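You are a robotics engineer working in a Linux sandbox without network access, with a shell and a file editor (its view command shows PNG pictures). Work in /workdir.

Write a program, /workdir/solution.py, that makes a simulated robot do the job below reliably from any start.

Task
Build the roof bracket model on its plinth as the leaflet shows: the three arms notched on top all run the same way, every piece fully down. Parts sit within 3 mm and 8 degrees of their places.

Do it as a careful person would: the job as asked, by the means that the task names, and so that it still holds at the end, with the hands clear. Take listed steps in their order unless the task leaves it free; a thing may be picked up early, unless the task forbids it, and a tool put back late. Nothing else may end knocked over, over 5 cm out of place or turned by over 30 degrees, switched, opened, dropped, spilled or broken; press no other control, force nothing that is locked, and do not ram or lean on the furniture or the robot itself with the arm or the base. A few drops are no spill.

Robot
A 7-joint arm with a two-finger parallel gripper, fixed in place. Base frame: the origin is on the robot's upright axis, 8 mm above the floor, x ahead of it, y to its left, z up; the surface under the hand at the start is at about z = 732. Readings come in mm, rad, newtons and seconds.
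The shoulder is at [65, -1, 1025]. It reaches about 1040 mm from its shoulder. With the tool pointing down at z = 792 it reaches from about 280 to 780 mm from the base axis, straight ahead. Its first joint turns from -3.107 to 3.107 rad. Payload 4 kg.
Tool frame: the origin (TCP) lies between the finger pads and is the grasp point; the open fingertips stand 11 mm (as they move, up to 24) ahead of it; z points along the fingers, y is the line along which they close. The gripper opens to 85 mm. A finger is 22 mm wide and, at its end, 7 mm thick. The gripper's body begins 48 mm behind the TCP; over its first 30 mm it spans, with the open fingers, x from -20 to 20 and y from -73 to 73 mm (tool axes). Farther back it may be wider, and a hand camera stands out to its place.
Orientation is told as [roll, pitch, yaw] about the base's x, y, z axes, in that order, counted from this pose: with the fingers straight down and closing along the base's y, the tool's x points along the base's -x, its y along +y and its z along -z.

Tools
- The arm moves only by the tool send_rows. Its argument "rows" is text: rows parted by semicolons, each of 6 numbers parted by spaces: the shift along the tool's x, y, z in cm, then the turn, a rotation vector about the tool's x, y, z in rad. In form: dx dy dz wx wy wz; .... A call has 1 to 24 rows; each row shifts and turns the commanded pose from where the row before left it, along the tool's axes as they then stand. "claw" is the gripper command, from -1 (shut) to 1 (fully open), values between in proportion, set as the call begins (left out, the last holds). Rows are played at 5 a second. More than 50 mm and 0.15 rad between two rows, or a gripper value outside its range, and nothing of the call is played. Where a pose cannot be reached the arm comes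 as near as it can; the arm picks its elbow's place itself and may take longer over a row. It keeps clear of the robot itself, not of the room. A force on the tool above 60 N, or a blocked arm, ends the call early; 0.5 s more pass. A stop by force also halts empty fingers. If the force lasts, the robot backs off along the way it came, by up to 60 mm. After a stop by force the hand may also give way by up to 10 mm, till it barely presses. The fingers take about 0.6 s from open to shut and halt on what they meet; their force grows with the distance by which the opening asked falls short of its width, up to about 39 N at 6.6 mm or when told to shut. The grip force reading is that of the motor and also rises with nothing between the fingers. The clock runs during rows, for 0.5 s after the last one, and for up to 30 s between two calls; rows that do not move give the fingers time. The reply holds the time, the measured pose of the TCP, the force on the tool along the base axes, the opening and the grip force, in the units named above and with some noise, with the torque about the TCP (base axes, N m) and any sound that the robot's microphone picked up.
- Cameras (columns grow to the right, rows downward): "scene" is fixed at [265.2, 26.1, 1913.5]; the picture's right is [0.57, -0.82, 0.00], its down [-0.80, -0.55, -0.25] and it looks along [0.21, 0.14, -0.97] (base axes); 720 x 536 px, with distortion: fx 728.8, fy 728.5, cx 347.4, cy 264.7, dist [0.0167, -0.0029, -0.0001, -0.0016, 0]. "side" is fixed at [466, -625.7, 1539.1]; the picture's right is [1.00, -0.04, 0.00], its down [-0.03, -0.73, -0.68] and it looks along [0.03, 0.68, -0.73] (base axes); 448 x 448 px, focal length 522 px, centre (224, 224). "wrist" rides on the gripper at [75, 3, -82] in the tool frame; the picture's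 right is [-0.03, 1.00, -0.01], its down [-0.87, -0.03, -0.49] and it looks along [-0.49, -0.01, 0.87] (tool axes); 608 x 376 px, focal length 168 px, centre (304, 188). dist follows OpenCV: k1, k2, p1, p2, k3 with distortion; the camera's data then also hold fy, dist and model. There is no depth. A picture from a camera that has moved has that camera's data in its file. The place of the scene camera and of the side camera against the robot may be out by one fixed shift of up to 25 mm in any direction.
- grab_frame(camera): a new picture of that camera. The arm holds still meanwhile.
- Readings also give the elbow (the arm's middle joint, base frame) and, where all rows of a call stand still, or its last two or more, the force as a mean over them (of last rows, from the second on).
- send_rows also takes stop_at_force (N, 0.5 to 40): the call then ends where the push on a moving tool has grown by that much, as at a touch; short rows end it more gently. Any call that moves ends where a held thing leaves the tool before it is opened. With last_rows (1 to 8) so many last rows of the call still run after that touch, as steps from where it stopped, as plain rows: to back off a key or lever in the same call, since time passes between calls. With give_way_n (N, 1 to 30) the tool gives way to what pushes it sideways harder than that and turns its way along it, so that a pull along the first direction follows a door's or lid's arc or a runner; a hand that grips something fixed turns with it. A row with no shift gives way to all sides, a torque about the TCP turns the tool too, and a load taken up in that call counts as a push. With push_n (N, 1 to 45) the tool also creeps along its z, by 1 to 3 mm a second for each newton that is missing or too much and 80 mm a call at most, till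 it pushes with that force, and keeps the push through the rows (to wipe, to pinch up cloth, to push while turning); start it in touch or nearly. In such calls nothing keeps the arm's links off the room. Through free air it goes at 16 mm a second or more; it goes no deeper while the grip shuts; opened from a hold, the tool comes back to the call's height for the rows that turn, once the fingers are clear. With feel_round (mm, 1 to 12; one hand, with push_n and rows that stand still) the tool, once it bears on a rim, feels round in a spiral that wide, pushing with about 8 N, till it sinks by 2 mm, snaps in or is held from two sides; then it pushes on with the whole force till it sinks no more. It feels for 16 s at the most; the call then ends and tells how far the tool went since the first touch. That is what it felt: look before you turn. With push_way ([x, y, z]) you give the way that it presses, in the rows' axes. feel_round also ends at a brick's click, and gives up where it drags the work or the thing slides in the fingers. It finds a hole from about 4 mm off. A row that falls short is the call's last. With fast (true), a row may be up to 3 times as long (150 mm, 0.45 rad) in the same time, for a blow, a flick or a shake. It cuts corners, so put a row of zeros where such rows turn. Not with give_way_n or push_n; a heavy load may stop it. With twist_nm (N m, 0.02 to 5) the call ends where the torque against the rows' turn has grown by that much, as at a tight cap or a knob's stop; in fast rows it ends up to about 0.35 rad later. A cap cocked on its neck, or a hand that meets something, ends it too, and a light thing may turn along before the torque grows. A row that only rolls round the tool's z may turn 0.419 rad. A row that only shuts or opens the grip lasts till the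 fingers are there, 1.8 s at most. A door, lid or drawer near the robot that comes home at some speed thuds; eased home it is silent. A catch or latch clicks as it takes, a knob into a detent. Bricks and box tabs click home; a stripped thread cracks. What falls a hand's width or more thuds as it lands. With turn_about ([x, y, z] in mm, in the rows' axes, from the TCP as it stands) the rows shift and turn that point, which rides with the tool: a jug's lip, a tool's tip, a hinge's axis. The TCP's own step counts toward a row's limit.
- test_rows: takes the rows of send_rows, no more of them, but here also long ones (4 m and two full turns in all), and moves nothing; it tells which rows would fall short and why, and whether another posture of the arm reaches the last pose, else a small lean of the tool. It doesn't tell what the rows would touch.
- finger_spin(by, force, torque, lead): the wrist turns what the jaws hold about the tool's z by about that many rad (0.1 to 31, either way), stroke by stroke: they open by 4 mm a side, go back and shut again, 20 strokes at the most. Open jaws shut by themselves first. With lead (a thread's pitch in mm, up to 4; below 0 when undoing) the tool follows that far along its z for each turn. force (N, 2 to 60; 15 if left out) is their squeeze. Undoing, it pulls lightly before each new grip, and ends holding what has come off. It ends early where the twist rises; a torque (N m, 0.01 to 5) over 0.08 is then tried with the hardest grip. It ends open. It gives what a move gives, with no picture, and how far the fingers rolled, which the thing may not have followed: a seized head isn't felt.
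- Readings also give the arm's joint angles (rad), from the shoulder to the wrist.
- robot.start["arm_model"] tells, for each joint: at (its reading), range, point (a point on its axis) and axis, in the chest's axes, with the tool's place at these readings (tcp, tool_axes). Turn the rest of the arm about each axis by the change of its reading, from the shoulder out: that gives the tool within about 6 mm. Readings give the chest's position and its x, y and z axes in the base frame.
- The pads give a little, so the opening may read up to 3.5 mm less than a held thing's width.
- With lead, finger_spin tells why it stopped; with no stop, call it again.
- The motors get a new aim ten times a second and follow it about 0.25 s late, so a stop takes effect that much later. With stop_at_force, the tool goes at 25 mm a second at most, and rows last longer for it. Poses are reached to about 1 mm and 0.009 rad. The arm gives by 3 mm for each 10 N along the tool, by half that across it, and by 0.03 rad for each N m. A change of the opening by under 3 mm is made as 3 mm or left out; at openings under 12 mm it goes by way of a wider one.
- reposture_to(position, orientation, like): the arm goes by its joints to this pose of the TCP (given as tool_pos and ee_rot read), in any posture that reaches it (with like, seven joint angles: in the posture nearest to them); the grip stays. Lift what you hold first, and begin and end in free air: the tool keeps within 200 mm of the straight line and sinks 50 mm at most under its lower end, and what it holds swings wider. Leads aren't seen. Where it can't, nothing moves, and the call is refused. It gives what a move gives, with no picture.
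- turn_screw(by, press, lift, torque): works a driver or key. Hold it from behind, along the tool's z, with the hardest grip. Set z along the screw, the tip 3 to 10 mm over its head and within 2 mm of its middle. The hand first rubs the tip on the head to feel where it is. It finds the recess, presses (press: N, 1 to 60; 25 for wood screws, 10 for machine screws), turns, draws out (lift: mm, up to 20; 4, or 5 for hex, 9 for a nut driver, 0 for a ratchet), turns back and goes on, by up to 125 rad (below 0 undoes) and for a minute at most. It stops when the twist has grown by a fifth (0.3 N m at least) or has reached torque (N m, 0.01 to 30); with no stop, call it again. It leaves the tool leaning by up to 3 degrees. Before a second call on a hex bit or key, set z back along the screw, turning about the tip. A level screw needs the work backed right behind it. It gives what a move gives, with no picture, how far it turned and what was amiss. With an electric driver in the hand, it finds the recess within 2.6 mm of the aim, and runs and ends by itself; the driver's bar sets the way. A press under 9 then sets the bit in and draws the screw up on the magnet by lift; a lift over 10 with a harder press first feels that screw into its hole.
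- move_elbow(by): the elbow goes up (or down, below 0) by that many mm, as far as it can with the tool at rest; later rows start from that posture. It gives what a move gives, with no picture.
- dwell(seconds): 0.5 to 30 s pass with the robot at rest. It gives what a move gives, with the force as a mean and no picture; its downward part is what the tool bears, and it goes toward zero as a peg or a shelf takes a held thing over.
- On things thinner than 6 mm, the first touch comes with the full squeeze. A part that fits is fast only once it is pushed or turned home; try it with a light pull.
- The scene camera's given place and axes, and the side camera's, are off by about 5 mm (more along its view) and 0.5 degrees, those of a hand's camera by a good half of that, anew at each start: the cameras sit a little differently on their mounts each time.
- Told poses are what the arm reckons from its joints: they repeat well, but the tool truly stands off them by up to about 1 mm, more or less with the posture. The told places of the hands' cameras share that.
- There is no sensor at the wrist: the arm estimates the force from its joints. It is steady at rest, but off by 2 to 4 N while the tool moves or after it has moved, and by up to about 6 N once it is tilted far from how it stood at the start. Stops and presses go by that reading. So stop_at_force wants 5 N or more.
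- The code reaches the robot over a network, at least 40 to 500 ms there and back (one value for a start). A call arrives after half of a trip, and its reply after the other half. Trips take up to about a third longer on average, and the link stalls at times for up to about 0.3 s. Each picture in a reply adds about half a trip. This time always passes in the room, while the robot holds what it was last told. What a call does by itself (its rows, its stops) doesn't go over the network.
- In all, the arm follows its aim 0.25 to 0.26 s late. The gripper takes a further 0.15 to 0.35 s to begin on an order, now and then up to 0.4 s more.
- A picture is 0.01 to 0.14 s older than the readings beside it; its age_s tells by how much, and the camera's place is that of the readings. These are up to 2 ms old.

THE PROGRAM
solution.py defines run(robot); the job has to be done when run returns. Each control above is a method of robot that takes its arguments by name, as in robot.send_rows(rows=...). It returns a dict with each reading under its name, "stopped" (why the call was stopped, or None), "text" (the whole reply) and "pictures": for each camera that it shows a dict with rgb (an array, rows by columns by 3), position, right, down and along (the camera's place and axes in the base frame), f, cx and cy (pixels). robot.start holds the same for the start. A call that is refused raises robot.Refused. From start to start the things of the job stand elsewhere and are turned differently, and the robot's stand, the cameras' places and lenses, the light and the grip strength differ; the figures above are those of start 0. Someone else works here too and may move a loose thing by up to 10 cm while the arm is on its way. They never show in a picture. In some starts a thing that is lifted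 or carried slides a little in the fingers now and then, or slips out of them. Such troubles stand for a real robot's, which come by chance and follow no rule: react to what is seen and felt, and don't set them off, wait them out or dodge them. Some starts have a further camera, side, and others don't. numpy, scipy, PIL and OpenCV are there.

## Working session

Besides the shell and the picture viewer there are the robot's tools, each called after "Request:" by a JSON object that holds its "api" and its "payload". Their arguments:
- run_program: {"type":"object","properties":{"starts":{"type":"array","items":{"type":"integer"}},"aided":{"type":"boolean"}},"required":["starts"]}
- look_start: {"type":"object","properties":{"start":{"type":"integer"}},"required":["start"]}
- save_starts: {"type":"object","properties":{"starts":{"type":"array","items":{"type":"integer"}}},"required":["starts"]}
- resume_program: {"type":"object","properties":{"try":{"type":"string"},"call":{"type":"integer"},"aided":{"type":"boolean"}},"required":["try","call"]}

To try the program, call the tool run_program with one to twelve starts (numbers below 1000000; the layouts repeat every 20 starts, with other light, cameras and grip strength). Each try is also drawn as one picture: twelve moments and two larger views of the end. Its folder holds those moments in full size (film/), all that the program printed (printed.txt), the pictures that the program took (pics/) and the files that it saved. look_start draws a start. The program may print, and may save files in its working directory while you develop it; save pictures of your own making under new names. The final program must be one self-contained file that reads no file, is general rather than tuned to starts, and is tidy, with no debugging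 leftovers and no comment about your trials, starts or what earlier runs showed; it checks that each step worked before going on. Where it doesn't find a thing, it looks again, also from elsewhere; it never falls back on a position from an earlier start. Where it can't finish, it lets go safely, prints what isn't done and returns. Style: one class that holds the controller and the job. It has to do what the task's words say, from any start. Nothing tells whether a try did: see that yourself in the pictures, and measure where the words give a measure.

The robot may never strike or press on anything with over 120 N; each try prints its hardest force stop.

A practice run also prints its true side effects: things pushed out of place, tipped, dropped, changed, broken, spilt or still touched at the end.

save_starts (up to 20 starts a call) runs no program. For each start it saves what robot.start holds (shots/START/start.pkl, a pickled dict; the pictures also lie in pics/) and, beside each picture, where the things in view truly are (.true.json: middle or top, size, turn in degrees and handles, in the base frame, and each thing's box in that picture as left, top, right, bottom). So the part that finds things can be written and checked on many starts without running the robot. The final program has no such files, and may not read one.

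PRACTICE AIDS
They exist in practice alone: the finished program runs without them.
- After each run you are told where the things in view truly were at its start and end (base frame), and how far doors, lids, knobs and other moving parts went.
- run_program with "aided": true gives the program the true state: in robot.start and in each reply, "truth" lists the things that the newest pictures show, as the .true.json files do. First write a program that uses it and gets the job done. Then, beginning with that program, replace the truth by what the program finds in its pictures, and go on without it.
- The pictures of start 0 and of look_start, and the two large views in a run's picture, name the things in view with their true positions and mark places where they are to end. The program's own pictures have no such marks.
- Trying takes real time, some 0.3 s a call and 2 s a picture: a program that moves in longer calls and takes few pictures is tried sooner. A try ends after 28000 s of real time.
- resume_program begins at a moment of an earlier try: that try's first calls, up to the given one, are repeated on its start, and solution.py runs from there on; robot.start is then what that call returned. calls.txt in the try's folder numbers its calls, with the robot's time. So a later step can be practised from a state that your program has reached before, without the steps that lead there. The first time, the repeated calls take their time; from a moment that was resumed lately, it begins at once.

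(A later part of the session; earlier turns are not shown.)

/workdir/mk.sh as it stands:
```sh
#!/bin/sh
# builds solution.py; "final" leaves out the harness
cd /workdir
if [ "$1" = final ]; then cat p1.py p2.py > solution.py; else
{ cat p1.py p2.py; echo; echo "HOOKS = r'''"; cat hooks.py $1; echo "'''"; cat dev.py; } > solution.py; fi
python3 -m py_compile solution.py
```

```bash
cd /workdir && cat hooks.py dev.py && ./mk.sh && echo built
```

```text
for n in 'survey pick put_on set_down shift_piece search look_at check_model line_up'.split():
    if hasattr(Builder, n): trace(n)
@after('calibrate')
def _(b, views, *a):
    yield
    log('cal', len(views), pv(b.plinth.pose), 'scale', round(b.scale, 4), 'fix', dv(np.eye(4), b.camera_fix), vs_truth(b, b.plinth))
@after('survey')
def _(b):
    yield
    for p in b.loose: log(' ', short(p), 'sup', p.support, 'rng', round(p.range), vs_truth(b, p))
@after('pick')
def _(b, piece, grip):
    r = yield
    if r: log('picked w', b.width, 'exp', grip.width, 'grip', dv(grip.grip, b.held.grip), 'q3', b.joints[2])
    else: log('not picked')
@after('measure_held')
def _(b, view):
    g = b.held.grip.copy()
    r = yield
    log('held' if r else 'SLID', dv(g, b.held.grip), vs_truth(b, Record(kind=b.held.kind, pose=view.tool @ b.held.grip)))
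@after('measure_bearers')
def _(b, place, views):
    old = [p.pose.copy() for p in b.bearers(place)]
    yield
    log('bearers', *[dv(o, p.pose) for o, p in zip(old, b.bearers(place))])
@after('settle')
def _(b, goal, *a):
    r = yield
    log('settled', r, len(b.lags), dv(goal, b.tool))
@after('let_go')
def _(b, *a):
    h = b.held and Record(kind=b.held.kind, pose=b.tool @ b.held.grip)
    if not h: log('SQUARED')
    else: log('at release', dv(b.plinth.pose, h.pose), vs_truth(b, h))
    yield
@after('inspect')
def _(b, place):
    yield
    if place.piece: log('inspected', dv(b.plinth.pose @ place.pose, place.piece.pose), 'nominal z', place.pose[2, 3], vs_truth(b, place.piece))
@after('find_fallen')
def _(b, kind, spot, views):
    r = yield
    log('fallen', kind, spot, r and (short(r), round(r.support, 2), vs_truth(b, r)))
@after('lower_home')
def _(b, place, turn):
    n = len(DEV.calls)
    r = yield
    k = sum(1 for c in DEV.calls[n:] if not isinstance(c[2], str) and c[2].get('stopped')) - (r and place.kind != 'block')
    if k > 0: log('CATCH ' * k, place.kind)


# ================= development harness (not part of the final program)
import pickle, copy, sys, time, traceback
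LOG = open(globals().get('LOGNAME', 'log.txt'), 'w')
DEV = Record(calls=[], looks=[], t=0, truth={}, depth=0, b=None)
def log(*a):
    print(f'[{len(DEV.calls)} {DEV.t:.0f}s]' + ' ' * DEV.depth, *[np.round(x, 2).tolist() if isinstance(x, (np.ndarray, float)) else x for x in a], file=LOG, flush=True)
def pv(M):
    return f"({M[0,3]:.1f},{M[1,3]:.1f},{M[2,3]:.1f} y{np.degrees(yaw_of(M)):.1f} t{np.degrees(tilt_of(M)):.1f})"
def dv(A, B):
    o = offset(np.eye(4), inv(A) @ B)
    return "[%.2f %.2f %.2f | %.2f %.2f %.2f]" % (*o[:3], *np.degrees(o[3:]))
def strip(r):
    r = dict(r)
    r['pictures'] = {k: {a: b for a, b in v.items() if a != 'rgb'} for k, v in (r.get('pictures') or {}).items()}
    return r
class Proxy:
    def __init__(s, robot):
        s.robot, s.start, s.Refused = robot, robot.start, robot.Refused
    def __getattr__(s, name):
        def call(**kw):
            try:
                r = getattr(s.robot, name)(**kw)
            except s.Refused as e:
                DEV.calls.append((name, kw, str(e))); log('REFUSED', name, e); raise
            DEV.calls.append((name, kw, strip(r))); DEV.t = r.get('t', DEV.t)
            if r.get('truth'): DEV.truth = r['truth']
            if r.get('stopped'): log('STOP', r['stopped'][:70], r.get('tool_pos'), r.get('wrist_force'))
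            for line in r.get('text', '').split('\n'):
                if 'sound' in line or 'heard' in line: log('SOUND', line)
            return r
        return call
def short(x):
    if isinstance(x, Record):
        return getattr(x, 'kind', 'rec') + (pv(x.pose) if hasattr(x, 'pose') else pv(x.tool) if hasattr(x, 'tool') else '')
    if isinstance(x, np.ndarray): return pv(x) if x.shape == (4, 4) else str(np.round(x, 1)) if x.size < 8 else 'arr'
    if isinstance(x, list): return f'list{len(x)}'
    return str(x)[:40]
def trace(name):
    f = getattr(Builder, name)
    def g(s, *a, **k):
        log(name, *[short(x) for x in a]); DEV.depth += 1
        try: return f(s, *a, **k)
        except RuntimeError as e:
            log('!!', name, e); raise
        finally: DEV.depth -= 1
    setattr(Builder, name, g)
def vs_truth(b, p):
    if not DEV.truth: return ''
    m = b.middle(p); t = min(DEV.truth, key=lambda t: norm(t['centre'] - m))
    if norm(t['centre'] - m) > 25: return 'T?'
    return f"T[{t['name'][:11]} {np.round(m - t['centre'], 1).tolist()} y{np.degrees(wrap(yaw_of(p.pose) - np.radians(t['yaw']), PI / 2)):.1f} t{t['tilt']}]"
def after(name):
    def deco(h):
        if not hasattr(Builder, name): return
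        f = getattr(Builder, name)
        def g(s, *a, **k):
            gen = h(s, *a, **k); next(gen)
            r = f(s, *a, **k)
            try: gen.send(r)
            except StopIteration: pass
            return r
        setattr(Builder, name, g)
    return deco
def state(b):
    cp = lambda p: dict(kind=p.kind, pose=p.pose.copy())
    return dict(loose=[cp(p) for p in b.loose], model=[cp(p) for p in b.model()], scale=b.scale, table=b.table, fix=b.camera_fix.copy(), colour=copy.copy(b.tones),
                held=b.held and dict(kind=b.held.kind, grip=b.held.grip.copy()), leaflet=b.leaflet)
@after('look')
def _(b):
    if DEV.looks: DEV.looks[-1]['after'] = state(b)
    v = yield
    v.call = len(DEV.calls)
    who = [f.name for f in traceback.extract_stack() if hasattr(Builder, f.name)][-2:]
    DEV.looks.append(dict(call=v.call, who=who, told=v.told, tool=v.tool, width=v.width, focal=v.focal, centre=v.centre, before=state(b), truth=DEV.truth))
exec(HOOKS)
def run(robot):
    b = DEV.b = Builder(Proxy(robot)); t0 = time.process_time()
    try:
        b.run()
    except Exception:
        log(traceback.format_exc()); print(traceback.format_exc()[-300:])
    finally:
        if DEV.looks: DEV.looks[-1]['after'] = state(b)
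        log('END cpu', time.process_time() - t0, 'looks', len(DEV.looks))
        pickle.dump(dict(start=strip(robot.start), calls=DEV.calls, looks=DEV.looks), open(globals().get('RECNAME', 'rec.pkl'), 'wb'))
built
```

Request:
{"api": "run_program", "payload": {"starts": [3,5,6,7,8,9,10,11], "aided": true}}

```text
start 3: the program ran to its end; ended at 2586 s after 1051 calls; force stops 0; side effects: gong block11 on the floor; picture: runs/020_start3/film.png
truly, at the start (base frame, mm): stone plinth middle [541.0, 26.0, 772.0], turned -165.0 degrees; model column middle [526.0, 170.0, 784.0], turned 37.0 degrees; large cap block middle [691.0, 15.0, 766.0], turned -131.0 degrees; lower short arm middle [681.0, 197.0, 768.0], turned -85.0 degrees; upper short arm middle [661.0, -133.0, 768.0], turned 168.0 degrees; small bearing block middle [344.0, 329.0, 761.0], turned -125.0 degrees; small bearing block middle [325.0, 463.0, 761.0], turned 1.0 degrees; small bearing block middle [586.0, 198.0, 761.0], turned 36.0 degrees; small bearing block middle [421.0, 231.0, 761.0], turned -39.0 degrees; lower long arm middle [545.0, 376.0, 768.0], turned -97.0 degrees; upper long arm middle [637.0, -414.0, 768.0], turned -59.0 degrees; small bearing block middle [581.0, -167.0, 761.0], turned -114.0 degrees; small bearing block middle [662.0, -238.0, 761.0], turned -98.0 degrees; small bearing block middle [540.0, -238.0, 761.0], turned 153.0 degrees; small bearing block middle [400.0, -239.0, 761.0], turned -11.0 degrees; lower roof beam middle [367.0, 0.0, 764.0], turned 101.0 degrees
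truly, at the end (base frame, mm): stone plinth middle [541.0, 26.0, 772.0], turned -165.0 degrees; model column middle [567.0, 93.0, 798.0], turned -95.0 degrees; large cap block middle [641.0, 61.0, 776.0], turned -89.0 degrees; lower short arm middle [656.0, 62.0, 794.0], turned 179.0 degrees; upper short arm middle [655.0, 62.0, 794.0], turned 91.0 degrees; small bearing block middle [734.0, 186.0, 766.0], turned -81.0 degrees; small bearing block middle [720.0, 221.0, 766.0], turned -115.0 degrees; small bearing block middle [714.0, 93.0, 766.0], turned 63.0 degrees; small bearing block middle [711.0, 62.0, 783.0], turned -123.0 degrees; lower long arm middle [667.0, 170.0, 764.0], turned 144.0 degrees; upper long arm middle [687.0, 172.0, 788.0], turned -90.0 degrees; small bearing block middle [598.0, 185.0, 766.0], turned 138.0 degrees; small bearing block middle [-149.0, -338.0, 21.0], turned 77.0 degrees; small bearing block middle [621.0, 234.0, 766.0], turned -72.0 degrees; small bearing block middle [322.0, -74.0, 761.0], turned 49.0 degrees; lower roof beam middle [513.0, 99.0, 785.0], turned 72.0 degrees
Setback: the block is not where it was.
Setback: the plinth is not where it was.
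Setback: the plinth is not where it was.
Setback: the plinth is not where it was.
Setback: the camera can't get a view of a piece.
Setback: the plinth is not where it was.
Setback: the plinth is not where it was.
Setback: the plinth is not where it was.
Setback: the plinth is not where it was.
Setback: the plinth is not where it was.
Setback: the plinth is not where it was.
Setback: the plinth is not where it was.
Setback: the camera can't get a view of a piece.
Setback: the plinth is not where it was.
Setback: the plinth is not where it was.
Setback: the plinth is not where it was.
Setback: the plinth is not where it was.
Setback: the plinth is not where it was.
Setback: the plinth is not where it was.
Setback: the hand can't get at the upper beam.
Setback: a cap can't be found.
Not built: column, cap, lower short, upper short, block, block, block, block, lower long, upper long, block, block, block, block, lower beam, upper beam.

start 5: the program ran to its end; ended at 776 s after 529 calls; force stops 0; side effects: none; picture: runs/020_start5/film.png
truly, at the start (base frame, mm): stone plinth middle [325.0, 445.0, 763.0], turned -40.0 degrees; model column middle [171.0, 544.0, 774.0], turned 149.0 degrees; large cap block middle [232.0, 617.0, 758.0], turned -90.0 degrees; lower short arm middle [107.0, 577.0, 759.0], turned 86.0 degrees; upper short arm middle [364.0, 332.0, 759.0], turned 49.0 degrees; small bearing block middle [683.0, 387.0, 753.0], turned -41.0 degrees; small bearing block middle [115.0, 367.0, 753.0], turned 81.0 degrees; small bearing block middle [534.0, 297.0, 753.0], turned 50.0 degrees; small bearing block middle [20.0, 645.0, 753.0], turned -135.0 degrees; lower long arm middle [421.0, 531.0, 759.0], turned -54.0 degrees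; upper long arm middle [-80.0, 532.0, 759.0], turned -58.0 degrees; small bearing block middle [124.0, 797.0, 753.0], turned -36.0 degrees; small bearing block middle [326.0, 191.0, 753.0], turned 19.0 degrees; small bearing block middle [646.0, 181.0, 753.0], turned 17.0 degrees; small bearing block middle [424.0, 309.0, 753.0], turned -141.0 degrees; lower roof beam middle [216.0, 692.0, 756.0], turned -24.0 degrees
truly, at the end (base frame, mm): stone plinth middle [325.0, 445.0, 763.0], turned -40.0 degrees; model column middle [325.0, 445.0, 806.0], turned 141.0 degrees; large cap block middle [325.0, 445.0, 844.0], turned -130.0 degrees; lower short arm middle [325.0, 445.0, 866.0], turned 50.0 degrees; upper short arm middle [325.0, 445.0, 866.0], turned 140.0 degrees; small bearing block middle [375.0, 506.0, 928.0], turned 51.0 degrees; small bearing block middle [295.0, 409.0, 887.0], turned 51.0 degrees; small bearing block middle [362.0, 415.0, 887.0], turned 141.0 degrees; small bearing block middle [274.0, 383.0, 928.0], turned -129.0 degrees; lower long arm middle [325.0, 445.0, 907.0], turned 51.0 degrees; upper long arm middle [325.0, 445.0, 907.0], turned -40.0 degrees; small bearing block middle [263.0, 495.0, 928.0], turned -40.0 degrees; small bearing block middle [287.0, 476.0, 887.0], turned 141.0 degrees; small bearing block middle [386.0, 394.0, 928.0], turned -40.0 degrees; small bearing block middle [355.0, 482.0, 887.0], turned -129.0 degrees; lower roof beam middle [325.0, 444.0, 944.0], turned 51.0 degrees
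The model is built.

start 6: the program ran to its end; ended at 862 s after 584 calls; force stops 0; side effects: none; picture: runs/020_start6/film.png
truly, at the start (base frame, mm): stone plinth middle [420.0, 359.0, 771.0], turned 27.0 degrees; model column middle [450.0, 251.0, 782.0], turned -19.0 degrees; large cap block middle [841.0, -9.0, 766.0], turned -131.0 degrees; lower short arm middle [373.0, 168.0, 767.0], turned 12.0 degrees; upper short arm middle [335.0, 495.0, 767.0], turned -5.0 degrees; small bearing block middle [341.0, 647.0, 760.0], turned -17.0 degrees; small bearing block middle [223.0, 302.0, 760.0], turned 59.0 degrees; small bearing block middle [533.0, 461.0, 760.0], turned 166.0 degrees; small bearing block middle [221.0, 653.0, 760.0], turned -166.0 degrees; lower long arm middle [564.0, 189.0, 767.0], turned -146.0 degrees; upper long arm middle [717.0, 158.0, 767.0], turned -145.0 degrees; small bearing block middle [457.0, 44.0, 760.0], turned 156.0 degrees; small bearing block middle [821.0, -85.0, 760.0], turned 69.0 degrees; small bearing block middle [708.0, 246.0, 760.0], turned -69.0 degrees; small bearing block middle [557.0, 357.0, 760.0], turned -123.0 degrees; lower roof beam middle [104.0, 474.0, 764.0], turned 146.0 degrees
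truly, at the end (base frame, mm): stone plinth middle [420.0, 359.0, 771.0], turned 27.0 degrees; model column middle [420.0, 359.0, 815.0], turned -63.0 degrees; large cap block middle [420.0, 359.0, 855.0], turned -62.0 degrees; lower short arm middle [421.0, 359.0, 877.0], turned 28.0 degrees; upper short arm middle [421.0, 359.0, 877.0], turned 118.0 degrees; small bearing block middle [443.0, 315.0, 899.0], turned 118.0 degrees; small bearing block middle [398.0, 402.0, 899.0], turned 118.0 degrees; small bearing block middle [378.0, 336.0, 899.0], turned 28.0 degrees; small bearing block middle [383.0, 432.0, 940.0], turned -63.0 degrees; lower long arm middle [421.0, 359.0, 918.0], turned -152.0 degrees; upper long arm middle [421.0, 359.0, 918.0], turned -62.0 degrees; small bearing block middle [348.0, 321.0, 940.0], turned -152.0 degrees; small bearing block middle [459.0, 287.0, 940.0], turned 118.0 degrees; small bearing block middle [493.0, 397.0, 940.0], turned -152.0 degrees; small bearing block middle [464.0, 382.0, 899.0], turned -152.0 degrees; lower roof beam middle [421.0, 359.0, 957.0], turned 28.0 degrees
The model is built.

start 7: the program ran to its end; ended at 1253 s after 760 calls; force stops 0; side effects: none; picture: runs/020_start7/film.png
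truly, at the start (base frame, mm): stone plinth middle [591.0, 250.0, 763.0], turned -45.0 degrees; model column middle [303.0, 164.0, 775.0], turned -143.0 degrees; large cap block middle [803.0, -42.0, 758.0], turned -82.0 degrees; lower short arm middle [704.0, 83.0, 759.0], turned -50.0 degrees; upper short arm middle [271.0, 606.0, 759.0], turned -19.0 degrees; small bearing block middle [461.0, 211.0, 753.0], turned 158.0 degrees; small bearing block middle [433.0, 367.0, 753.0], turned 40.0 degrees; small bearing block middle [190.0, 313.0, 753.0], turned -19.0 degrees; small bearing block middle [635.0, 514.0, 753.0], turned 106.0 degrees; lower long arm middle [631.0, -33.0, 759.0], turned -179.0 degrees; upper long arm middle [542.0, 93.0, 759.0], turned -6.0 degrees; small bearing block middle [566.0, -221.0, 753.0], turned -37.0 degrees; small bearing block middle [518.0, 386.0, 753.0], turned 99.0 degrees; small bearing block middle [750.0, -229.0, 753.0], turned -142.0 degrees; small bearing block middle [747.0, 119.0, 753.0], turned 30.0 degrees; lower roof beam middle [308.0, 310.0, 756.0], turned 111.0 degrees
truly, at the end (base frame, mm): stone plinth middle [591.0, 250.0, 763.0], turned -45.0 degrees; model column middle [591.0, 250.0, 809.0], turned -135.0 degrees; large cap block middle [592.0, 250.0, 850.0], turned -45.0 degrees; lower short arm middle [592.0, 250.0, 873.0], turned 46.0 degrees; upper short arm middle [592.0, 250.0, 873.0], turned -45.0 degrees; small bearing block middle [627.0, 286.0, 896.0], turned 46.0 degrees; small bearing block middle [628.0, 214.0, 896.0], turned -45.0 degrees; small bearing block middle [652.0, 189.0, 939.0], turned -45.0 degrees; small bearing block middle [533.0, 189.0, 939.0], turned -135.0 degrees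; lower long arm middle [592.0, 249.0, 916.0], turned -134.0 degrees; upper long arm middle [592.0, 249.0, 916.0], turned -45.0 degrees; small bearing block middle [531.0, 309.0, 939.0], turned -45.0 degrees; small bearing block middle [556.0, 213.0, 896.0], turned 46.0 degrees; small bearing block middle [652.0, 309.0, 939.0], turned -135.0 degrees; small bearing block middle [555.0, 286.0, 896.0], turned -45.0 degrees; lower roof beam middle [591.0, 248.0, 956.0], turned 45.0 degrees
Setback: the block sits askew in the fingers.
Setback: the block slipped out of the fingers.
Setback: the lower beam slipped out of the fingers.
The model is built.

start 8: the program ran to its end; ended at 1834 s after 1066 calls; force stops 0; side effects: none; picture: runs/020_start8/film.png
truly, at the start (base frame, mm): stone plinth middle [382.0, 365.0, 760.0], turned -68.0 degrees; model column middle [315.0, 188.0, 771.0], turned -177.0 degrees; large cap block middle [385.0, 213.0, 756.0], turned 26.0 degrees; lower short arm middle [508.0, 461.0, 757.0], turned -78.0 degrees; upper short arm middle [634.0, 78.0, 757.0], turned 139.0 degrees; small bearing block middle [172.0, 502.0, 751.0], turned 165.0 degrees; small bearing block middle [476.0, 575.0, 751.0], turned 105.0 degrees; small bearing block middle [99.0, 645.0, 751.0], turned 165.0 degrees; small bearing block middle [356.0, 600.0, 751.0], turned 118.0 degrees; lower long arm middle [417.0, 36.0, 757.0], turned -46.0 degrees; upper long arm middle [137.0, 722.0, 757.0], turned -79.0 degrees; small bearing block middle [518.0, -4.0, 751.0], turned -82.0 degrees; small bearing block middle [612.0, 325.0, 751.0], turned -168.0 degrees; small bearing block middle [517.0, 242.0, 751.0], turned -44.0 degrees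; small bearing block middle [467.0, 279.0, 751.0], turned -95.0 degrees; lower roof beam middle [800.0, 163.0, 754.0], turned 91.0 degrees
truly, at the end (base frame, mm): stone plinth middle [382.0, 365.0, 760.0], turned -68.0 degrees; model column middle [382.0, 365.0, 801.0], turned -157.0 degrees; large cap block middle [382.0, 364.0, 837.0], turned 22.0 degrees; lower short arm middle [382.0, 364.0, 858.0], turned -158.0 degrees; upper short arm middle [382.0, 364.0, 858.0], turned -68.0 degrees; small bearing block middle [312.0, 338.0, 916.0], turned 22.0 degrees; small bearing block middle [366.0, 406.0, 878.0], turned 112.0 degrees; small bearing block middle [409.0, 295.0, 916.0], turned 113.0 degrees; small bearing block middle [452.0, 394.0, 916.0], turned 22.0 degrees; lower long arm middle [382.0, 365.0, 896.0], turned 22.0 degrees; upper long arm middle [382.0, 365.0, 896.0], turned -69.0 degrees; small bearing block middle [354.0, 435.0, 916.0], turned 124.0 degrees; small bearing block middle [399.0, 322.0, 878.0], turned -68.0 degrees; small bearing block middle [340.0, 348.0, 878.0], turned 22.0 degrees; small bearing block middle [423.0, 381.0, 878.0], turned 22.0 degrees; lower roof beam middle [380.0, 365.0, 931.0], turned 22.0 degrees
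Setback: the block is not where it was.
Setback: the arm fell short of a pose.
Setback: the arm fell short of a pose.
Setback: the arm fell short of a pose.
Not built: block, block, upper beam.

start 9: the program ran to its end; ended at 945 s after 619 calls; force stops 0; side effects: none; picture: runs/020_start9/film.png
truly, at the start (base frame, mm): stone plinth middle [429.0, -96.0, 754.0], turned 152.0 degrees; model column middle [568.0, 12.0, 765.0], turned -116.0 degrees; large cap block middle [364.0, -540.0, 749.0], turned 55.0 degrees; lower short arm middle [644.0, -30.0, 750.0], turned 63.0 degrees; upper short arm middle [506.0, 105.0, 750.0], turned 3.0 degrees; small bearing block middle [406.0, 237.0, 744.0], turned 179.0 degrees; small bearing block middle [324.0, 70.0, 744.0], turned -29.0 degrees; small bearing block middle [474.0, 397.0, 744.0], turned 0.0 degrees; small bearing block middle [394.0, 421.0, 744.0], turned 143.0 degrees; lower long arm middle [543.0, 498.0, 750.0], turned -90.0 degrees; upper long arm middle [497.0, -259.0, 750.0], turned -11.0 degrees; small bearing block middle [388.0, -313.0, 744.0], turned -153.0 degrees; small bearing block middle [328.0, -258.0, 744.0], turned 127.0 degrees; small bearing block middle [556.0, -71.0, 744.0], turned 5.0 degrees; small bearing block middle [580.0, -155.0, 744.0], turned 21.0 degrees; lower roof beam middle [677.0, 438.0, 747.0], turned -44.0 degrees
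truly, at the end (base frame, mm): stone plinth middle [429.0, -96.0, 754.0], turned 152.0 degrees; model column middle [429.0, -95.0, 796.0], turned -119.0 degrees; large cap block middle [429.0, -96.0, 834.0], turned 62.0 degrees; lower short arm middle [429.0, -95.0, 855.0], turned 62.0 degrees; upper short arm middle [429.0, -95.0, 855.0], turned -28.0 degrees; small bearing block middle [359.0, -59.0, 917.0], turned 152.0 degrees; small bearing block middle [407.0, -137.0, 877.0], turned 62.0 degrees; small bearing block middle [465.0, -27.0, 917.0], turned 62.0 degrees; small bearing block middle [391.0, -165.0, 917.0], turned -118.0 degrees; lower long arm middle [428.0, -96.0, 896.0], turned -118.0 degrees; upper long arm middle [429.0, -96.0, 896.0], turned -28.0 degrees; small bearing block middle [498.0, -133.0, 917.0], turned 152.0 degrees; small bearing block middle [451.0, -54.0, 877.0], turned -118.0 degrees; small bearing block middle [470.0, -118.0, 876.0], turned -28.0 degrees; small bearing block middle [387.0, -73.0, 877.0], turned -28.0 degrees; lower roof beam middle [428.0, -95.0, 933.0], turned 62.0 degrees
Setback: the block can't be lined up as it is held.
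The model is built.

start 10: the program ran to its end; ended at 3918 s after 2087 calls; force stops 0; side effects: none; picture: runs/020_start10/film.png
truly, at the start (base frame, mm): stone plinth middle [364.0, 399.0, 758.0], turned -129.0 degrees; model column middle [345.0, 201.0, 770.0], turned -53.0 degrees; large cap block middle [633.0, 308.0, 753.0], turned 26.0 degrees; lower short arm middle [576.0, 163.0, 754.0], turned 98.0 degrees; upper short arm middle [708.0, 364.0, 754.0], turned 122.0 degrees; small bearing block middle [209.0, 293.0, 748.0], turned -3.0 degrees; small bearing block middle [367.0, 657.0, 748.0], turned 51.0 degrees; small bearing block middle [137.0, 574.0, 748.0], turned 144.0 degrees; small bearing block middle [351.0, 588.0, 748.0], turned -179.0 degrees; lower long arm middle [7.0, 535.0, 754.0], turned 58.0 degrees; upper long arm middle [87.0, 448.0, 754.0], turned -114.0 degrees; small bearing block middle [820.0, 71.0, 748.0], turned 152.0 degrees; small bearing block middle [770.0, 88.0, 748.0], turned 77.0 degrees; small bearing block middle [696.0, 150.0, 748.0], turned 32.0 degrees; small bearing block middle [477.0, 39.0, 748.0], turned -148.0 degrees; lower roof beam middle [230.0, 446.0, 751.0], turned 52.0 degrees
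truly, at the end (base frame, mm): stone plinth middle [364.0, 399.0, 758.0], turned -129.0 degrees; model column middle [365.0, 399.0, 804.0], turned -38.0 degrees; large cap block middle [365.0, 399.0, 844.0], turned 51.0 degrees; lower short arm middle [364.0, 400.0, 866.0], turned 51.0 degrees; upper short arm middle [364.0, 399.0, 866.0], turned -39.0 degrees; small bearing block middle [396.0, 439.0, 889.0], turned 51.0 degrees; small bearing block middle [326.0, 430.0, 889.0], turned 141.0 degrees; small bearing block middle [404.0, 367.0, 889.0], turned -39.0 degrees; small bearing block middle [333.0, 361.0, 889.0], turned -129.0 degrees; lower long arm middle [364.0, 400.0, 909.0], turned 51.0 degrees; upper long arm middle [363.0, 400.0, 909.0], turned -39.0 degrees; small bearing block middle [429.0, 348.0, 932.0], turned 141.0 degrees; small bearing block middle [298.0, 453.0, 932.0], turned 141.0 degrees; small bearing block middle [311.0, 335.0, 932.0], turned 51.0 degrees; small bearing block middle [416.0, 465.0, 932.0], turned -129.0 degrees; lower roof beam middle [365.0, 401.0, 948.0], turned -129.0 degrees
Setback: the upper beam can't be lined up as it is held.
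Setback: a block can't be found.
Setback: a block can't be found.
Setback: a block can't be found.
Setback: a block can't be found.
Setback: a block can't be found.
Setback: a block can't be found.
Setback: a block can't be found.
Setback: a block can't be found.
Setback: a block can't be found.
Setback: a block can't be found.
Setback: a block can't be found.
Setback: a block can't be found.
Setback: a block can't be found.
Not built: block, block, upper beam.

start 11: the program ran to its end; ended at 788 s after 568 calls; force stops 0; side effects: none; picture: runs/020_start11/film.png
truly, at the start (base frame, mm): stone plinth middle [530.0, 271.0, 758.0], turned -53.0 degrees; model column middle [439.0, 98.0, 770.0], turned -2.0 degrees; large cap block middle [109.0, 545.0, 753.0], turned 50.0 degrees; lower short arm middle [348.0, 485.0, 754.0], turned -155.0 degrees; upper short arm middle [609.0, 167.0, 754.0], turned 65.0 degrees; small bearing block middle [180.0, 337.0, 748.0], turned 42.0 degrees; small bearing block middle [456.0, 550.0, 748.0], turned -129.0 degrees; small bearing block middle [498.0, -66.0, 748.0], turned 168.0 degrees; small bearing block middle [256.0, 402.0, 748.0], turned 173.0 degrees; lower long arm middle [209.0, 682.0, 754.0], turned -6.0 degrees; upper long arm middle [374.0, 167.0, 754.0], turned 17.0 degrees; small bearing block middle [593.0, -173.0, 748.0], turned 121.0 degrees; small bearing block middle [646.0, 123.0, 748.0], turned -135.0 degrees; small bearing block middle [545.0, 55.0, 748.0], turned 20.0 degrees; small bearing block middle [698.0, 186.0, 748.0], turned 15.0 degrees; lower roof beam middle [640.0, -6.0, 751.0], turned -131.0 degrees
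truly, at the end (base frame, mm): stone plinth middle [530.0, 271.0, 758.0], turned -53.0 degrees; model column middle [530.0, 272.0, 802.0], turned 38.0 degrees; large cap block middle [530.0, 272.0, 841.0], turned 37.0 degrees; lower short arm middle [530.0, 273.0, 863.0], turned -143.0 degrees; upper short arm middle [530.0, 273.0, 863.0], turned -53.0 degrees; small bearing block middle [578.0, 207.0, 927.0], turned -52.0 degrees; small bearing block middle [500.0, 311.0, 885.0], turned 127.0 degrees; small bearing block middle [465.0, 223.0, 927.0], turned -143.0 degrees; small bearing block middle [594.0, 321.0, 927.0], turned -143.0 degrees; lower long arm middle [529.0, 273.0, 905.0], turned 37.0 degrees; upper long arm middle [529.0, 272.0, 905.0], turned -53.0 degrees; small bearing block middle [480.0, 337.0, 927.0], turned -53.0 degrees; small bearing block middle [491.0, 243.0, 885.0], turned -143.0 degrees; small bearing block middle [559.0, 233.0, 885.0], turned -53.0 degrees; small bearing block middle [568.0, 302.0, 885.0], turned 37.0 degrees; lower roof beam middle [529.0, 272.0, 943.0], turned -143.0 degrees
Setback: the block slipped out of the fingers.
Setback: the block slipped out of the fingers.
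The model is built.
```

```bash
cd /workdir; python3 score.py 020; cat lg.sh; grep -n "!!" runs/020_start3/log.txt | head -5;  grep -n "!!" runs/020_start8/log.txt | head; grep -n "!!" runs/020_start10/log.txt | head -4
```

```text
020_start3 t2586 c1051 n0 BAD | SLID6 CATCH9 not picked2 shift_piece 4 search8 fallen155  ['block is not where it was', 'plinth is not where it was', "camera can't get a view of a piece", "hand can't get at upper beam", "a cap can't be found"]
020_start5 t776 c529 n16 OK  xy 2.0(block) z -1.1 yaw 0.6(block) tilt 0 top 0.8/0.1 | shift_piece 2  
020_start6 t862 c584 n16 OK  xy 1.8(block) z 1.2 yaw 0.6(cap) tilt 0 top 1.4/0.1 | SLID5 not picked1 shift_piece 2 search2 fallen1  
020_start7 t1253 c760 n16 OK  xy 2.3(block) z 1.8 yaw 1.0(lower short) tilt 0 top 1.5/0.1 | SLID4 CATCH2 SQUARED4 not picked3 shift_piece 9 search2 slips2 ['block sits askew in fingers']
020_start8 t1834 c1066 n13 BAD | SLID2 CATCH9 not picked10 shift_piece 1 search17 fallen29  ['block is not where it was', 'arm fell short of a pose']
020_start9 t945 c619 n16 OK  xy 1.4(block) z 1.5 yaw 0.7(column) tilt 1 top 1.2/-0.0 | SLID7 SQUARED1 not picked1 shift_piece 2  ["block can't be lined up as it is held"]
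020_start10 t3918 c2087 n13 BAD | SLID6 CATCH1 not picked1 shift_piece 3 search27 fallen85  ["upper beam can't be lined up as it is held", "a block can't be found"]
020_start11 t788 c568 n16 OK  xy 1.7(lower long) z -1.0 yaw 0.6(block) tilt 0 top 0.4/0.2 | SLID1 SQUARED1 shift_piece 1 slips2 
#!/bin/sh
# lg.sh RUN from to : brief log
awk -F'[[ ]' -v a=$2 -v b=$3 '$2>=a && $2<=b' runs/$1/log.txt | grep -v "look_at\|  held \|bearers\|line_up list\|put_on list\|settled\|picked w\|!! put_on\|!! shift_piece the.*slipped" | sed 's/ T\[.*//; s/ [0-9]*s\]/]/' | cut -c1-${4:-110} | uniq -f1 | head -${5:-30}
258:[563 999s]   !! line_up the block is not where it was
259:[563 999s]  !! put_on the block is not where it was
264:[569 1010s]  !! check_model the plinth is not where it was
269:[576 1026s]  !! check_model the plinth is not where it was
274:[582 1040s]  !! check_model the plinth is not where it was
247:[555 793s]   !! line_up the block is not where it was
248:[555 793s]  !! put_on the block is not where it was
353:[831 1374s]   !! look_at the arm fell short of a pose
354:[831 1374s]  !! search the arm fell short of a pose
361:[843 1404s]   !! look_at the arm fell short of a pose
362:[843 1404s]  !! search the arm fell short of a pose
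399:[960 1637s]   !! look_at the arm fell short of a pose
400:[960 1637s]  !! search the arm fell short of a pose
262:[582 872s]   !! line_up the upper beam can't be lined up as it is held
263:[582 872s]  !! put_on the upper beam can't be lined up as it is held
301:[710 1088s]  !! search a block can't be found
323:[806 1257s]  !! search a block can't be found
```

```bash
cd /workdir && sed -n 205,262p runs/020_start3/log.txt | cut -c1-200
```

```text
[436 766s]  at release [-0.71 88.22 193.14 | -0.17 -0.15 -89.78] T[small beari [-0.2, 0.7, -0.4] y-0.0 t0]
[440 770s]  inspected [3.08 0.50 -0.06 | -0.00 0.00 0.04] nominal z 188.03 T[small beari [-0.1, 1.0, -1.6] y-0.2 t0]
[440 770s] pick lower beam(367.5,0.7,748.9 y100.9 t0.0) lower beam(359.6,41.4,791.4 y100.9 t164.0)
[452 795s]  held [-0.35 -0.05 0.56 | -0.06 0.13 -0.36] T[lower roof  [0.3, -0.7, -1.3] y0.5 t1]
[452 795s] picked w 21.5 exp 21.37 grip [0.73 -0.05 -0.06 | -0.06 -0.23 -0.36] q3 -0.3
[452 795s] put_on list1
[452 795s]  line_up list1
[455 802s]   held [0.19 0.08 0.26 | -0.01 0.06 -0.02] T[lower roof  [0.0, -0.3, -0.8] y-0.2 t1]
[457 805s]   held [0.05 -0.15 0.03 | 0.02 -0.11 0.07] T[lower roof  [0.3, -0.8, -0.2] y-0.1 t1]
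[457 805s]   bearers [0.08 -0.27 -0.07 | 0.00 0.00 0.29] [-0.33 1.13 0.11 | -0.00 0.00 0.12] [0.51 0.26 0.04 | -0.00 -0.00 -0.15] [1.26 -0.67 0.18 | 0.00 -0.00 -0.57]
[461 812s]   held [0.00 -0.07 0.02 | 0.00 -0.03 0.04] T[lower roof  [0.3, -0.1, -0.8] y0.4 t1]
[461 812s]   bearers [0.64 0.09 0.09 | 0.00 -0.00 0.32] [-0.11 -0.02 0.07 | -0.00 0.00 0.03] [0.09 0.04 0.01 | -0.00 -0.00 0.04] [-0.02 0.03 0.10 | 0.00 0.00 0.01]
[465 820s]  STOP stopped in row 9: the force on the tool changed by as much as was aske [579.0, 36.8, 995.0] [-1.8, -0.9, 0.6]
[465 820s]  at release [-1.12 0.69 204.02 | -0.16 0.02 0.10] T[lower roof  [0.7, -0.1, -0.2] y-0.1 t1]
[469 824s]  inspected [-3.25 1.96 0.06 | 0.00 -0.00 -0.03] nominal z 201.92 T[lower roof  [-1.7, -0.4, -1.3] y-0.3 t0]
[469 824s] pick upper beam(804.7,-294.8,748.6 y121.9 t0.1) upper beam(782.8,-259.6,791.2 y121.9 t164.0)
[480 845s]  held [-0.55 -0.08 0.10 | -0.03 -0.12 -0.17] T?
[480 845s] picked w 21.5 exp 21.37 grip [-0.48 -0.08 -0.62 | -0.03 -0.40 -0.17] q3 -0.26
[480 845s] put_on list1
[480 845s]  line_up list1
[483 856s]   held [0.07 0.09 -0.18 | -0.01 -0.18 -0.03] T?
[485 858s]   held [0.04 -0.01 -0.25 | -0.00 -0.17 -0.00] T?
[485 858s]   bearers [0.56 1.16 0.08 | -0.00 -0.00 0.57] [0.66 -0.63 0.03 | 0.00 0.00 -0.07] [-0.63 -0.99 0.03 | 0.00 -0.00 0.33] [-0.63 0.24 0.04 | -0.00 0.00 0.06] [0.96 0.20 1.26 | -0.00 0.00 -0.12
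[489 866s]   SLID [-0.49 0.02 9.18 | -0.01 4.31 0.03] T?
[492 870s]   held [-0.04 0.01 -0.06 | 0.01 0.26 0.04] T?
[494 872s]   SLID [-0.16 -0.01 2.65 | -0.01 0.72 -0.08] T?
[496 874s]   held [-0.19 0.30 -0.39 | -0.02 0.44 -0.03] T?
[498 877s]   held [0.19 0.22 0.02 | -0.03 -0.41 -0.22] T?
[498 877s]   bearers [0.14 -0.09 0.07 | -0.00 0.00 -0.36] [0.13 -0.18 -0.00 | 0.00 0.00 -0.04] [-0.28 0.43 0.04 | 0.00 -0.00 0.04] [-0.02 -0.02 0.05 | 0.00 0.00 0.42] [0.04 -0.34 0.14 | -0.00 0.00 0.0
[502 884s]   SLID [-0.10 -0.31 -0.77 | 0.03 1.40 0.23] T[lower roof  [1.7, -0.8, 22.0] y-0.1 t2]
[505 888s]   held [-0.01 0.21 -0.28 | -0.02 -0.05 -0.07] T?
[507 890s]   held [0.08 0.05 -0.27 | -0.01 -0.19 -0.04] T?
[507 890s]   bearers [-0.24 -0.32 0.03 | -0.00 0.00 0.24] [0.11 0.45 -0.04 | -0.00 0.00 0.32] [0.19 0.07 0.02 | 0.00 -0.00 0.04] [0.10 0.06 0.06 | 0.00 0.00 -0.20] [-0.33 -0.06 -0.07 | -0.00 0.00 0.03
[510 898s]   STOP stopped in row 6: the force on the tool changed by as much as was aske [549.3, -11.3, 1012.4] [-0.8, -0.7, -0.5]
[513 902s]   held [0.04 0.11 -0.39 | -0.01 -0.09 -0.06] T?
[515 904s]   held [0.15 0.06 -0.34 | -0.00 -0.31 -0.03] T?
[515 904s]   bearers [0.19 0.07 0.04 | -0.00 0.00 -0.08] [0.40 -0.26 -0.00 | 0.00 0.00 0.23] [-0.30 0.04 0.03 | 0.00 0.00 0.04] [0.07 0.25 0.11 | 0.00 -0.00 0.10] [0.47 0.05 0.34 | -0.00 0.00 0.03]
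[519 911s]   held [0.17 -0.26 -0.49 | 0.02 -0.31 0.14] T[lower roof  [-0.1, 1.1, 16.8] y0.1 t0]
[519 911s]   bearers [-0.25 -0.04 -0.02 | -0.00 0.00 -0.06] [0.17 -0.04 -0.02 | 0.00 0.00 0.08] [0.07 0.08 -0.01 | 0.00 0.00 0.09] [-0.02 -0.06 0.01 | 0.00 -0.00 -0.00] [-0.29 0.14 -0.36 | -0.00 0.00 
[523 920s]  STOP stopped in row 7: the force on the tool changed by as much as was aske [549.3, -12.8, 994.9] [-0.9, -0.6, -2.2]
[527 929s]  STOP stopped in row 7: the force on the tool changed by as much as was aske [549.5, -11.6, 994.6] [-1.6, 0.5, 1.6]
[531 937s]  STOP stopped in row 6: the force on the tool changed by as much as was aske [548.8, -10.3, 994.9] [0.4, -0.8, 0.9]
[535 946s]  STOP stopped in row 6: the force on the tool changed by as much as was aske [549.7, -11.1, 994.7] [0.4, 1.6, -0.6]
[539 954s]  STOP stopped in row 7: the force on the tool changed by as much as was aske [548.8, -10.7, 994.8] [-0.1, -0.8, -0.4]
[543 963s]  STOP stopped in row 8: the force on the tool changed by as much as was aske [549.4, -12.5, 994.8] [-1.3, 1.0, -0.7]
[547 971s]  STOP stopped in row 5: the force on the tool changed by as much as was aske [548.6, -9.5, 994.7] [0.2, -0.7, -1.1]
[551 980s]  STOP stopped in row 6: the force on the tool changed by as much as was aske [549.1, -10.3, 994.7] [-1.2, 1.2, -0.1]
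[555 988s]  STOP stopped in row 7: the force on the tool changed by as much as was aske [549.1, -11.3, 994.8] [-1.3, 0.4, 0.8]
[556 990s]  CATCH CATCH CATCH CATCH CATCH CATCH CATCH CATCH CATCH  upper beam
[557 992s]  line_up list1
[559 994s]   SLID [-0.13 0.08 -0.71 | -0.01 1.32 0.00] T?
[561 996s]   held [-0.00 -0.12 -0.24 | 0.01 0.04 0.07] T?
[563 999s]   held [0.04 -0.26 -0.36 | 0.02 -0.07 0.12] T?
[563 999s]   !! line_up the block is not where it was
[563 999s]  !! put_on the block is not where it was
[563 999s] check_model
[563 999s]  look_at [541.   25.5 967. ] 220 list0
[565 1001s]  look_at [541.   25.5 967. ] 220 list1
```

```bash
cd /workdir && sed -n 212,250p runs/020_start8/log.txt | cut -c1-200; echo; sed -n 244,275p runs/020_start10/log.txt | cut -c1-200
```

```text
[479 672s]  held [-0.24 -0.09 -0.20 | 0.00 -0.64 -0.03] T[lower roof  [0.8, 0.7, -0.8] y0.3 t0]
[479 672s] picked w 18.9 exp 18.76 grip [-0.25 -0.09 -0.30 | 0.00 -0.76 -0.03] q3 0.05
[479 672s] put_on list1
[479 672s]  line_up list1
[481 678s]   held [0.07 -0.04 -0.22 | 0.00 -0.29 0.03] T[lower roof  [0.1, 0.2, -1.2] y0.3 t1]
[483 679s]   held [0.01 -0.00 -0.04 | -0.00 -0.07 -0.00] T[lower roof  [0.4, 0.3, -0.7] y0.3 t1]
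[483 679s]   bearers [0.37 -0.07 0.03 | -0.00 -0.00 -0.01] [-0.05 0.19 0.23 | -0.00 -0.00 0.66] [-0.35 -0.00 0.03 | 0.00 0.00 -0.20] [-0.10 -0.36 0.22 | 0.00 -0.00 -0.25]
[487 685s]   held [0.02 0.03 -0.01 | -0.00 -0.05 -0.02] T[lower roof  [0.1, -0.3, -0.8] y0.3 t1]
[487 685s]   bearers [-0.01 0.05 0.09 | -0.00 -0.00 0.02] [-0.08 -0.04 0.12 | -0.00 -0.00 0.04] [-0.05 0.01 0.04 | 0.00 0.00 -0.07] [-0.03 0.04 0.09 | 0.00 -0.00 -0.04]
[491 692s]  STOP stopped in row 8: the force on the tool changed by as much as was aske [412.0, 378.0, 956.5] [1.5, -0.7, 1.7]
[491 692s]  at release [0.09 0.24 177.62 | -0.00 0.15 -0.09] T[lower roof  [-0.4, 0.4, -0.5] y0.3 t1]
[495 695s]  inspected [-2.03 0.04 0.03 | -0.00 -0.00 -0.13] nominal z 177.33 T[lower roof  [0.7, 0.4, 0.2] y0.2 t0]
[495 695s] pick upper beam(229.7,352.1,740.6 y111.3 t0.0) upper beam(216.3,386.7,780.3 y111.3 t164.0)
[506 712s]  SLID [-0.43 -0.09 0.44 | -0.08 -0.48 -0.42] T?
[506 712s] picked w 18.9 exp 18.76 grip [-0.50 -0.09 -0.21 | -0.08 -0.68 -0.42] q3 -0.24
[506 712s] put_on list1
[506 712s]  line_up list1
[508 716s]   held [-0.01 -0.01 -0.00 | -0.01 -0.01 0.01] T?
[510 717s]   held [-0.07 0.03 -0.01 | -0.02 0.15 -0.02] T?
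[510 717s]   bearers [-0.51 0.35 -0.04 | 0.00 -0.00 0.02] [0.26 -0.35 -0.05 | 0.00 -0.00 -0.18] [0.29 -0.66 -0.00 | -0.00 -0.00 0.54] [-0.15 0.24 -0.04 | 0.00 -0.00 0.08] [-0.24 -0.07 0.27 | -0.00 0.0
[514 723s]   held [-0.04 -0.00 0.09 | -0.01 0.08 0.00] T[lower roof  [0.4, 1.2, 19.9] y0.3 t0]
[514 723s]   bearers [0.01 0.01 -0.13 | 0.00 -0.00 -0.06] [-0.00 -0.00 -0.05 | -0.00 -0.00 0.03] [0.08 0.01 -0.07 | -0.00 -0.00 0.00] [-0.00 0.01 -0.02 | 0.00 -0.00 0.03] [-0.04 -0.02 -0.05 | -0.00 -0
[518 730s]  STOP stopped in row 7: the force on the tool changed by as much as was aske [365.5, 400.0, 963.9] [-0.2, -0.2, 1.7]
[522 738s]  STOP stopped in row 7: the force on the tool changed by as much as was aske [365.3, 400.7, 964.1] [0.9, -0.3, 2.0]
[526 745s]  STOP stopped in row 6: the force on the tool changed by as much as was aske [366.1, 399.9, 964.0] [-0.3, 1.3, 1.9]
[530 752s]  STOP stopped in row 8: the force on the tool changed by as much as was aske [365.8, 401.0, 964.1] [1.0, -0.2, 1.2]
[534 760s]  STOP stopped in row 7: the force on the tool changed by as much as was aske [366.7, 400.2, 964.3] [0.6, 0.6, 1.2]
[537 765s]  STOP stopped in row 9: the force on the tool changed by as much as was aske [365.4, 401.1, 966.3] [0.6, -2.0, 2.3]
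[541 772s]  STOP stopped in row 7: the force on the tool changed by as much as was aske [366.5, 399.1, 964.1] [2.2, 1.0, 2.2]
[545 780s]  STOP stopped in row 7: the force on the tool changed by as much as was aske [365.4, 399.9, 964.1] [0.3, 0.3, 2.0]
[549 787s]  STOP stopped in row 6: the force on the tool changed by as much as was aske [365.9, 401.6, 964.1] [1.3, -0.8, 1.8]
[550 788s]  CATCH CATCH CATCH CATCH CATCH CATCH CATCH CATCH CATCH  upper beam
[551 790s]  line_up list1
[553 792s]   held [0.34 0.04 0.27 | 0.02 -0.48 0.09] T?
[555 793s]   held [0.08 0.01 0.02 | 0.01 -0.13 0.02] T?
[555 793s]   !! line_up the block is not where it was
[555 793s]  !! put_on the block is not where it was
[555 793s] check_model
[555 793s]  look_at [381.6 365.2 931.5] 220 list0

[549 829s]   held [0.04 -0.07 -0.55 | 0.13 -0.04 -0.24] T?
[549 829s]  picked w 20.8 exp 20.82 grip [0.69 -0.07 -0.42 | 0.12 0.06 -0.24] q3 -0.17
[549 829s]  set_down
[552 837s]   STOP stopped in row 11: the force on the tool changed by as much as was ask [688.3, 160.9, 767.1] [-0.3, 0.2, 0.3]
[552 837s]   at release [49.14 -374.61 -0.73 | 0.10 0.11 38.93] T?
[555 840s]   look_at [687.8 203.2 750.6]
[557 842s] pick upper beam(688.3,203.2,736.2 y90.4 t0.0) upper beam(688.1,238.6,776.6 y90.4 t180.0)
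[568 857s]  held [-0.79 0.14 -0.14 | -0.00 0.10 -0.30] T?
[568 857s] picked w 20.8 exp 20.82 grip [-0.45 0.14 -0.76 | -0.00 0.21 -0.30] q3 0.17
[568 857s] put_on list1
[568 857s]  line_up list1
[570 862s]   SLID [-0.01 0.11 0.43 | 0.00 -1.04 0.10] T?
[572 863s]   held [0.00 -0.00 -0.01 | 0.00 0.05 -0.00] T?
[574 865s]   SLID [-0.01 -0.16 -0.39 | 0.00 0.84 -0.04] T?
[576 867s]   SLID [0.02 0.11 0.35 | 0.00 -0.95 0.09] T?
[578 868s]   held [0.00 0.03 0.04 | 0.00 -0.10 -0.01] T?
[580 870s]   SLID [0.00 -0.06 -0.49 | -0.00 0.82 -0.11] T?
[582 872s]   SLID [0.01 0.07 0.37 | 0.01 -0.83 0.12] T?
[582 872s]   !! line_up the upper beam can't be lined up as it is held
[582 872s]  !! put_on the upper beam can't be lined up as it is held
[582 872s] check_model
[582 872s]  look_at [364.8 398.8 947.6] 220 list0
[584 873s]  look_at [364.8 398.8 947.6] 220 list1
[586 876s]  look_at [364.8 398.8 947.6] 220 list2
[588 880s] set_down
[591 891s]  STOP stopped in row 9: the force on the tool changed by as much as was aske [207.7, 521.1, 777.2] [-0.6, 1.5, 2.4]
[591 891s]  at release [-38.53 203.31 0.37 | -0.01 -0.49 -6.48] T?
[594 894s]  look_at [182.  495.2 750.6]
[596 896s] search
[596 896s]  look_at [182.  495.2 756.2] 190 list0
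[598 897s]  look_at [182.  495.2 756.2] 190 list1
[600 901s]  look_at [182.  495.2 756.2] 190 list2
```

```bash
cd /workdir && cat ov.py | head -40; python3 ov.py 020_start8 2 1.6 508 510 514 553 555 495
```

```text
# python3 ov.py RUN cols scale [crop=..] [before|raw] calls... : overlays of the program's beliefs -> v/a.png
import sys
from replay import *
exec(open('p1.py').read())
def mkview(d,L,fix):
    rgb=img(d,L['call']);image=rgb.astype(np.float32)
    return Record(rgb=rgb,contrast=contrast_of(rgb),focal=L['focal'],centre=L['centre'],told=L['told'],camera=L['told']@fix,tool=L['tool'],width=L['width'],call=L['call'])
def draw(v,items,scale,sc,crop=None,raw=False):
    im=cv2.resize(v.rgb[...,::-1],None,fx=sc,fy=sc,interpolation=cv2.INTER_CUBIC)
    for i,(k,P,c) in enumerate([] if raw else items):
        e=find_edges(v,shape_of(k,round(scale,4)),P,[(shape_of(k2,round(scale,4)).faces,P2) for j,(k2,P2,_) in enumerate(items) if j!=i],1)
        if e:
            u=((project(v,e.spots)+.5)*sc-.5).round().astype(int);im[u[:,1],u[:,0]]=c
    if crop:im=im[int(crop[1]*sc):int(crop[3]*sc),int(crop[0]*sc):int(crop[2]*sc)]
    return im.copy()
def sheet(ims,cols,out='a'):
    while len(ims)%cols:ims.append(ims[0]*0)
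    cv2.imwrite(f'v/{out}.png',np.vstack([np.hstack(ims[i:i+cols]) for i in range(0,len(ims),cols)]))
if __name__=='__main__':
    d,rec=load(sys.argv[1]);cols,sc=int(sys.argv[2]),float(sys.argv[3]);a=sys.argv[4:];crop=None;when='after';raw=False
    if a[0].startswith('crop='):crop=[int(x) for x in a.pop(0)[5:].split(',')]
    if a[0]=='before':when=a.pop(0)
    if a[0]=='raw':raw=a.pop(0)
    ims=[]
    for c in map(int,a):
        L=min(rec['looks'],key=lambda L:abs(L['call']-c));S=L[when];v=mkview(d,L,S['fix'])
        items=[(p['kind'],p['pose'],(255,255,0)) for p in S['loose']]+[(p['kind'],p['pose'],(0,255,255)) for p in S['model']]
        H=L['before']['held'] and (S['held'] or L['before']['held'])
        if H:items.append((H['kind'],v.tool@H['grip'],(255,0,255)))
        im=draw(v,items,S['scale'],sc,crop,raw);cv2.putText(im,f"{L['call']} {L['who'][-1]}",(3,14),0,.5,(255,255,255),1);ims.append(im)
    sheet(ims,cols)
```

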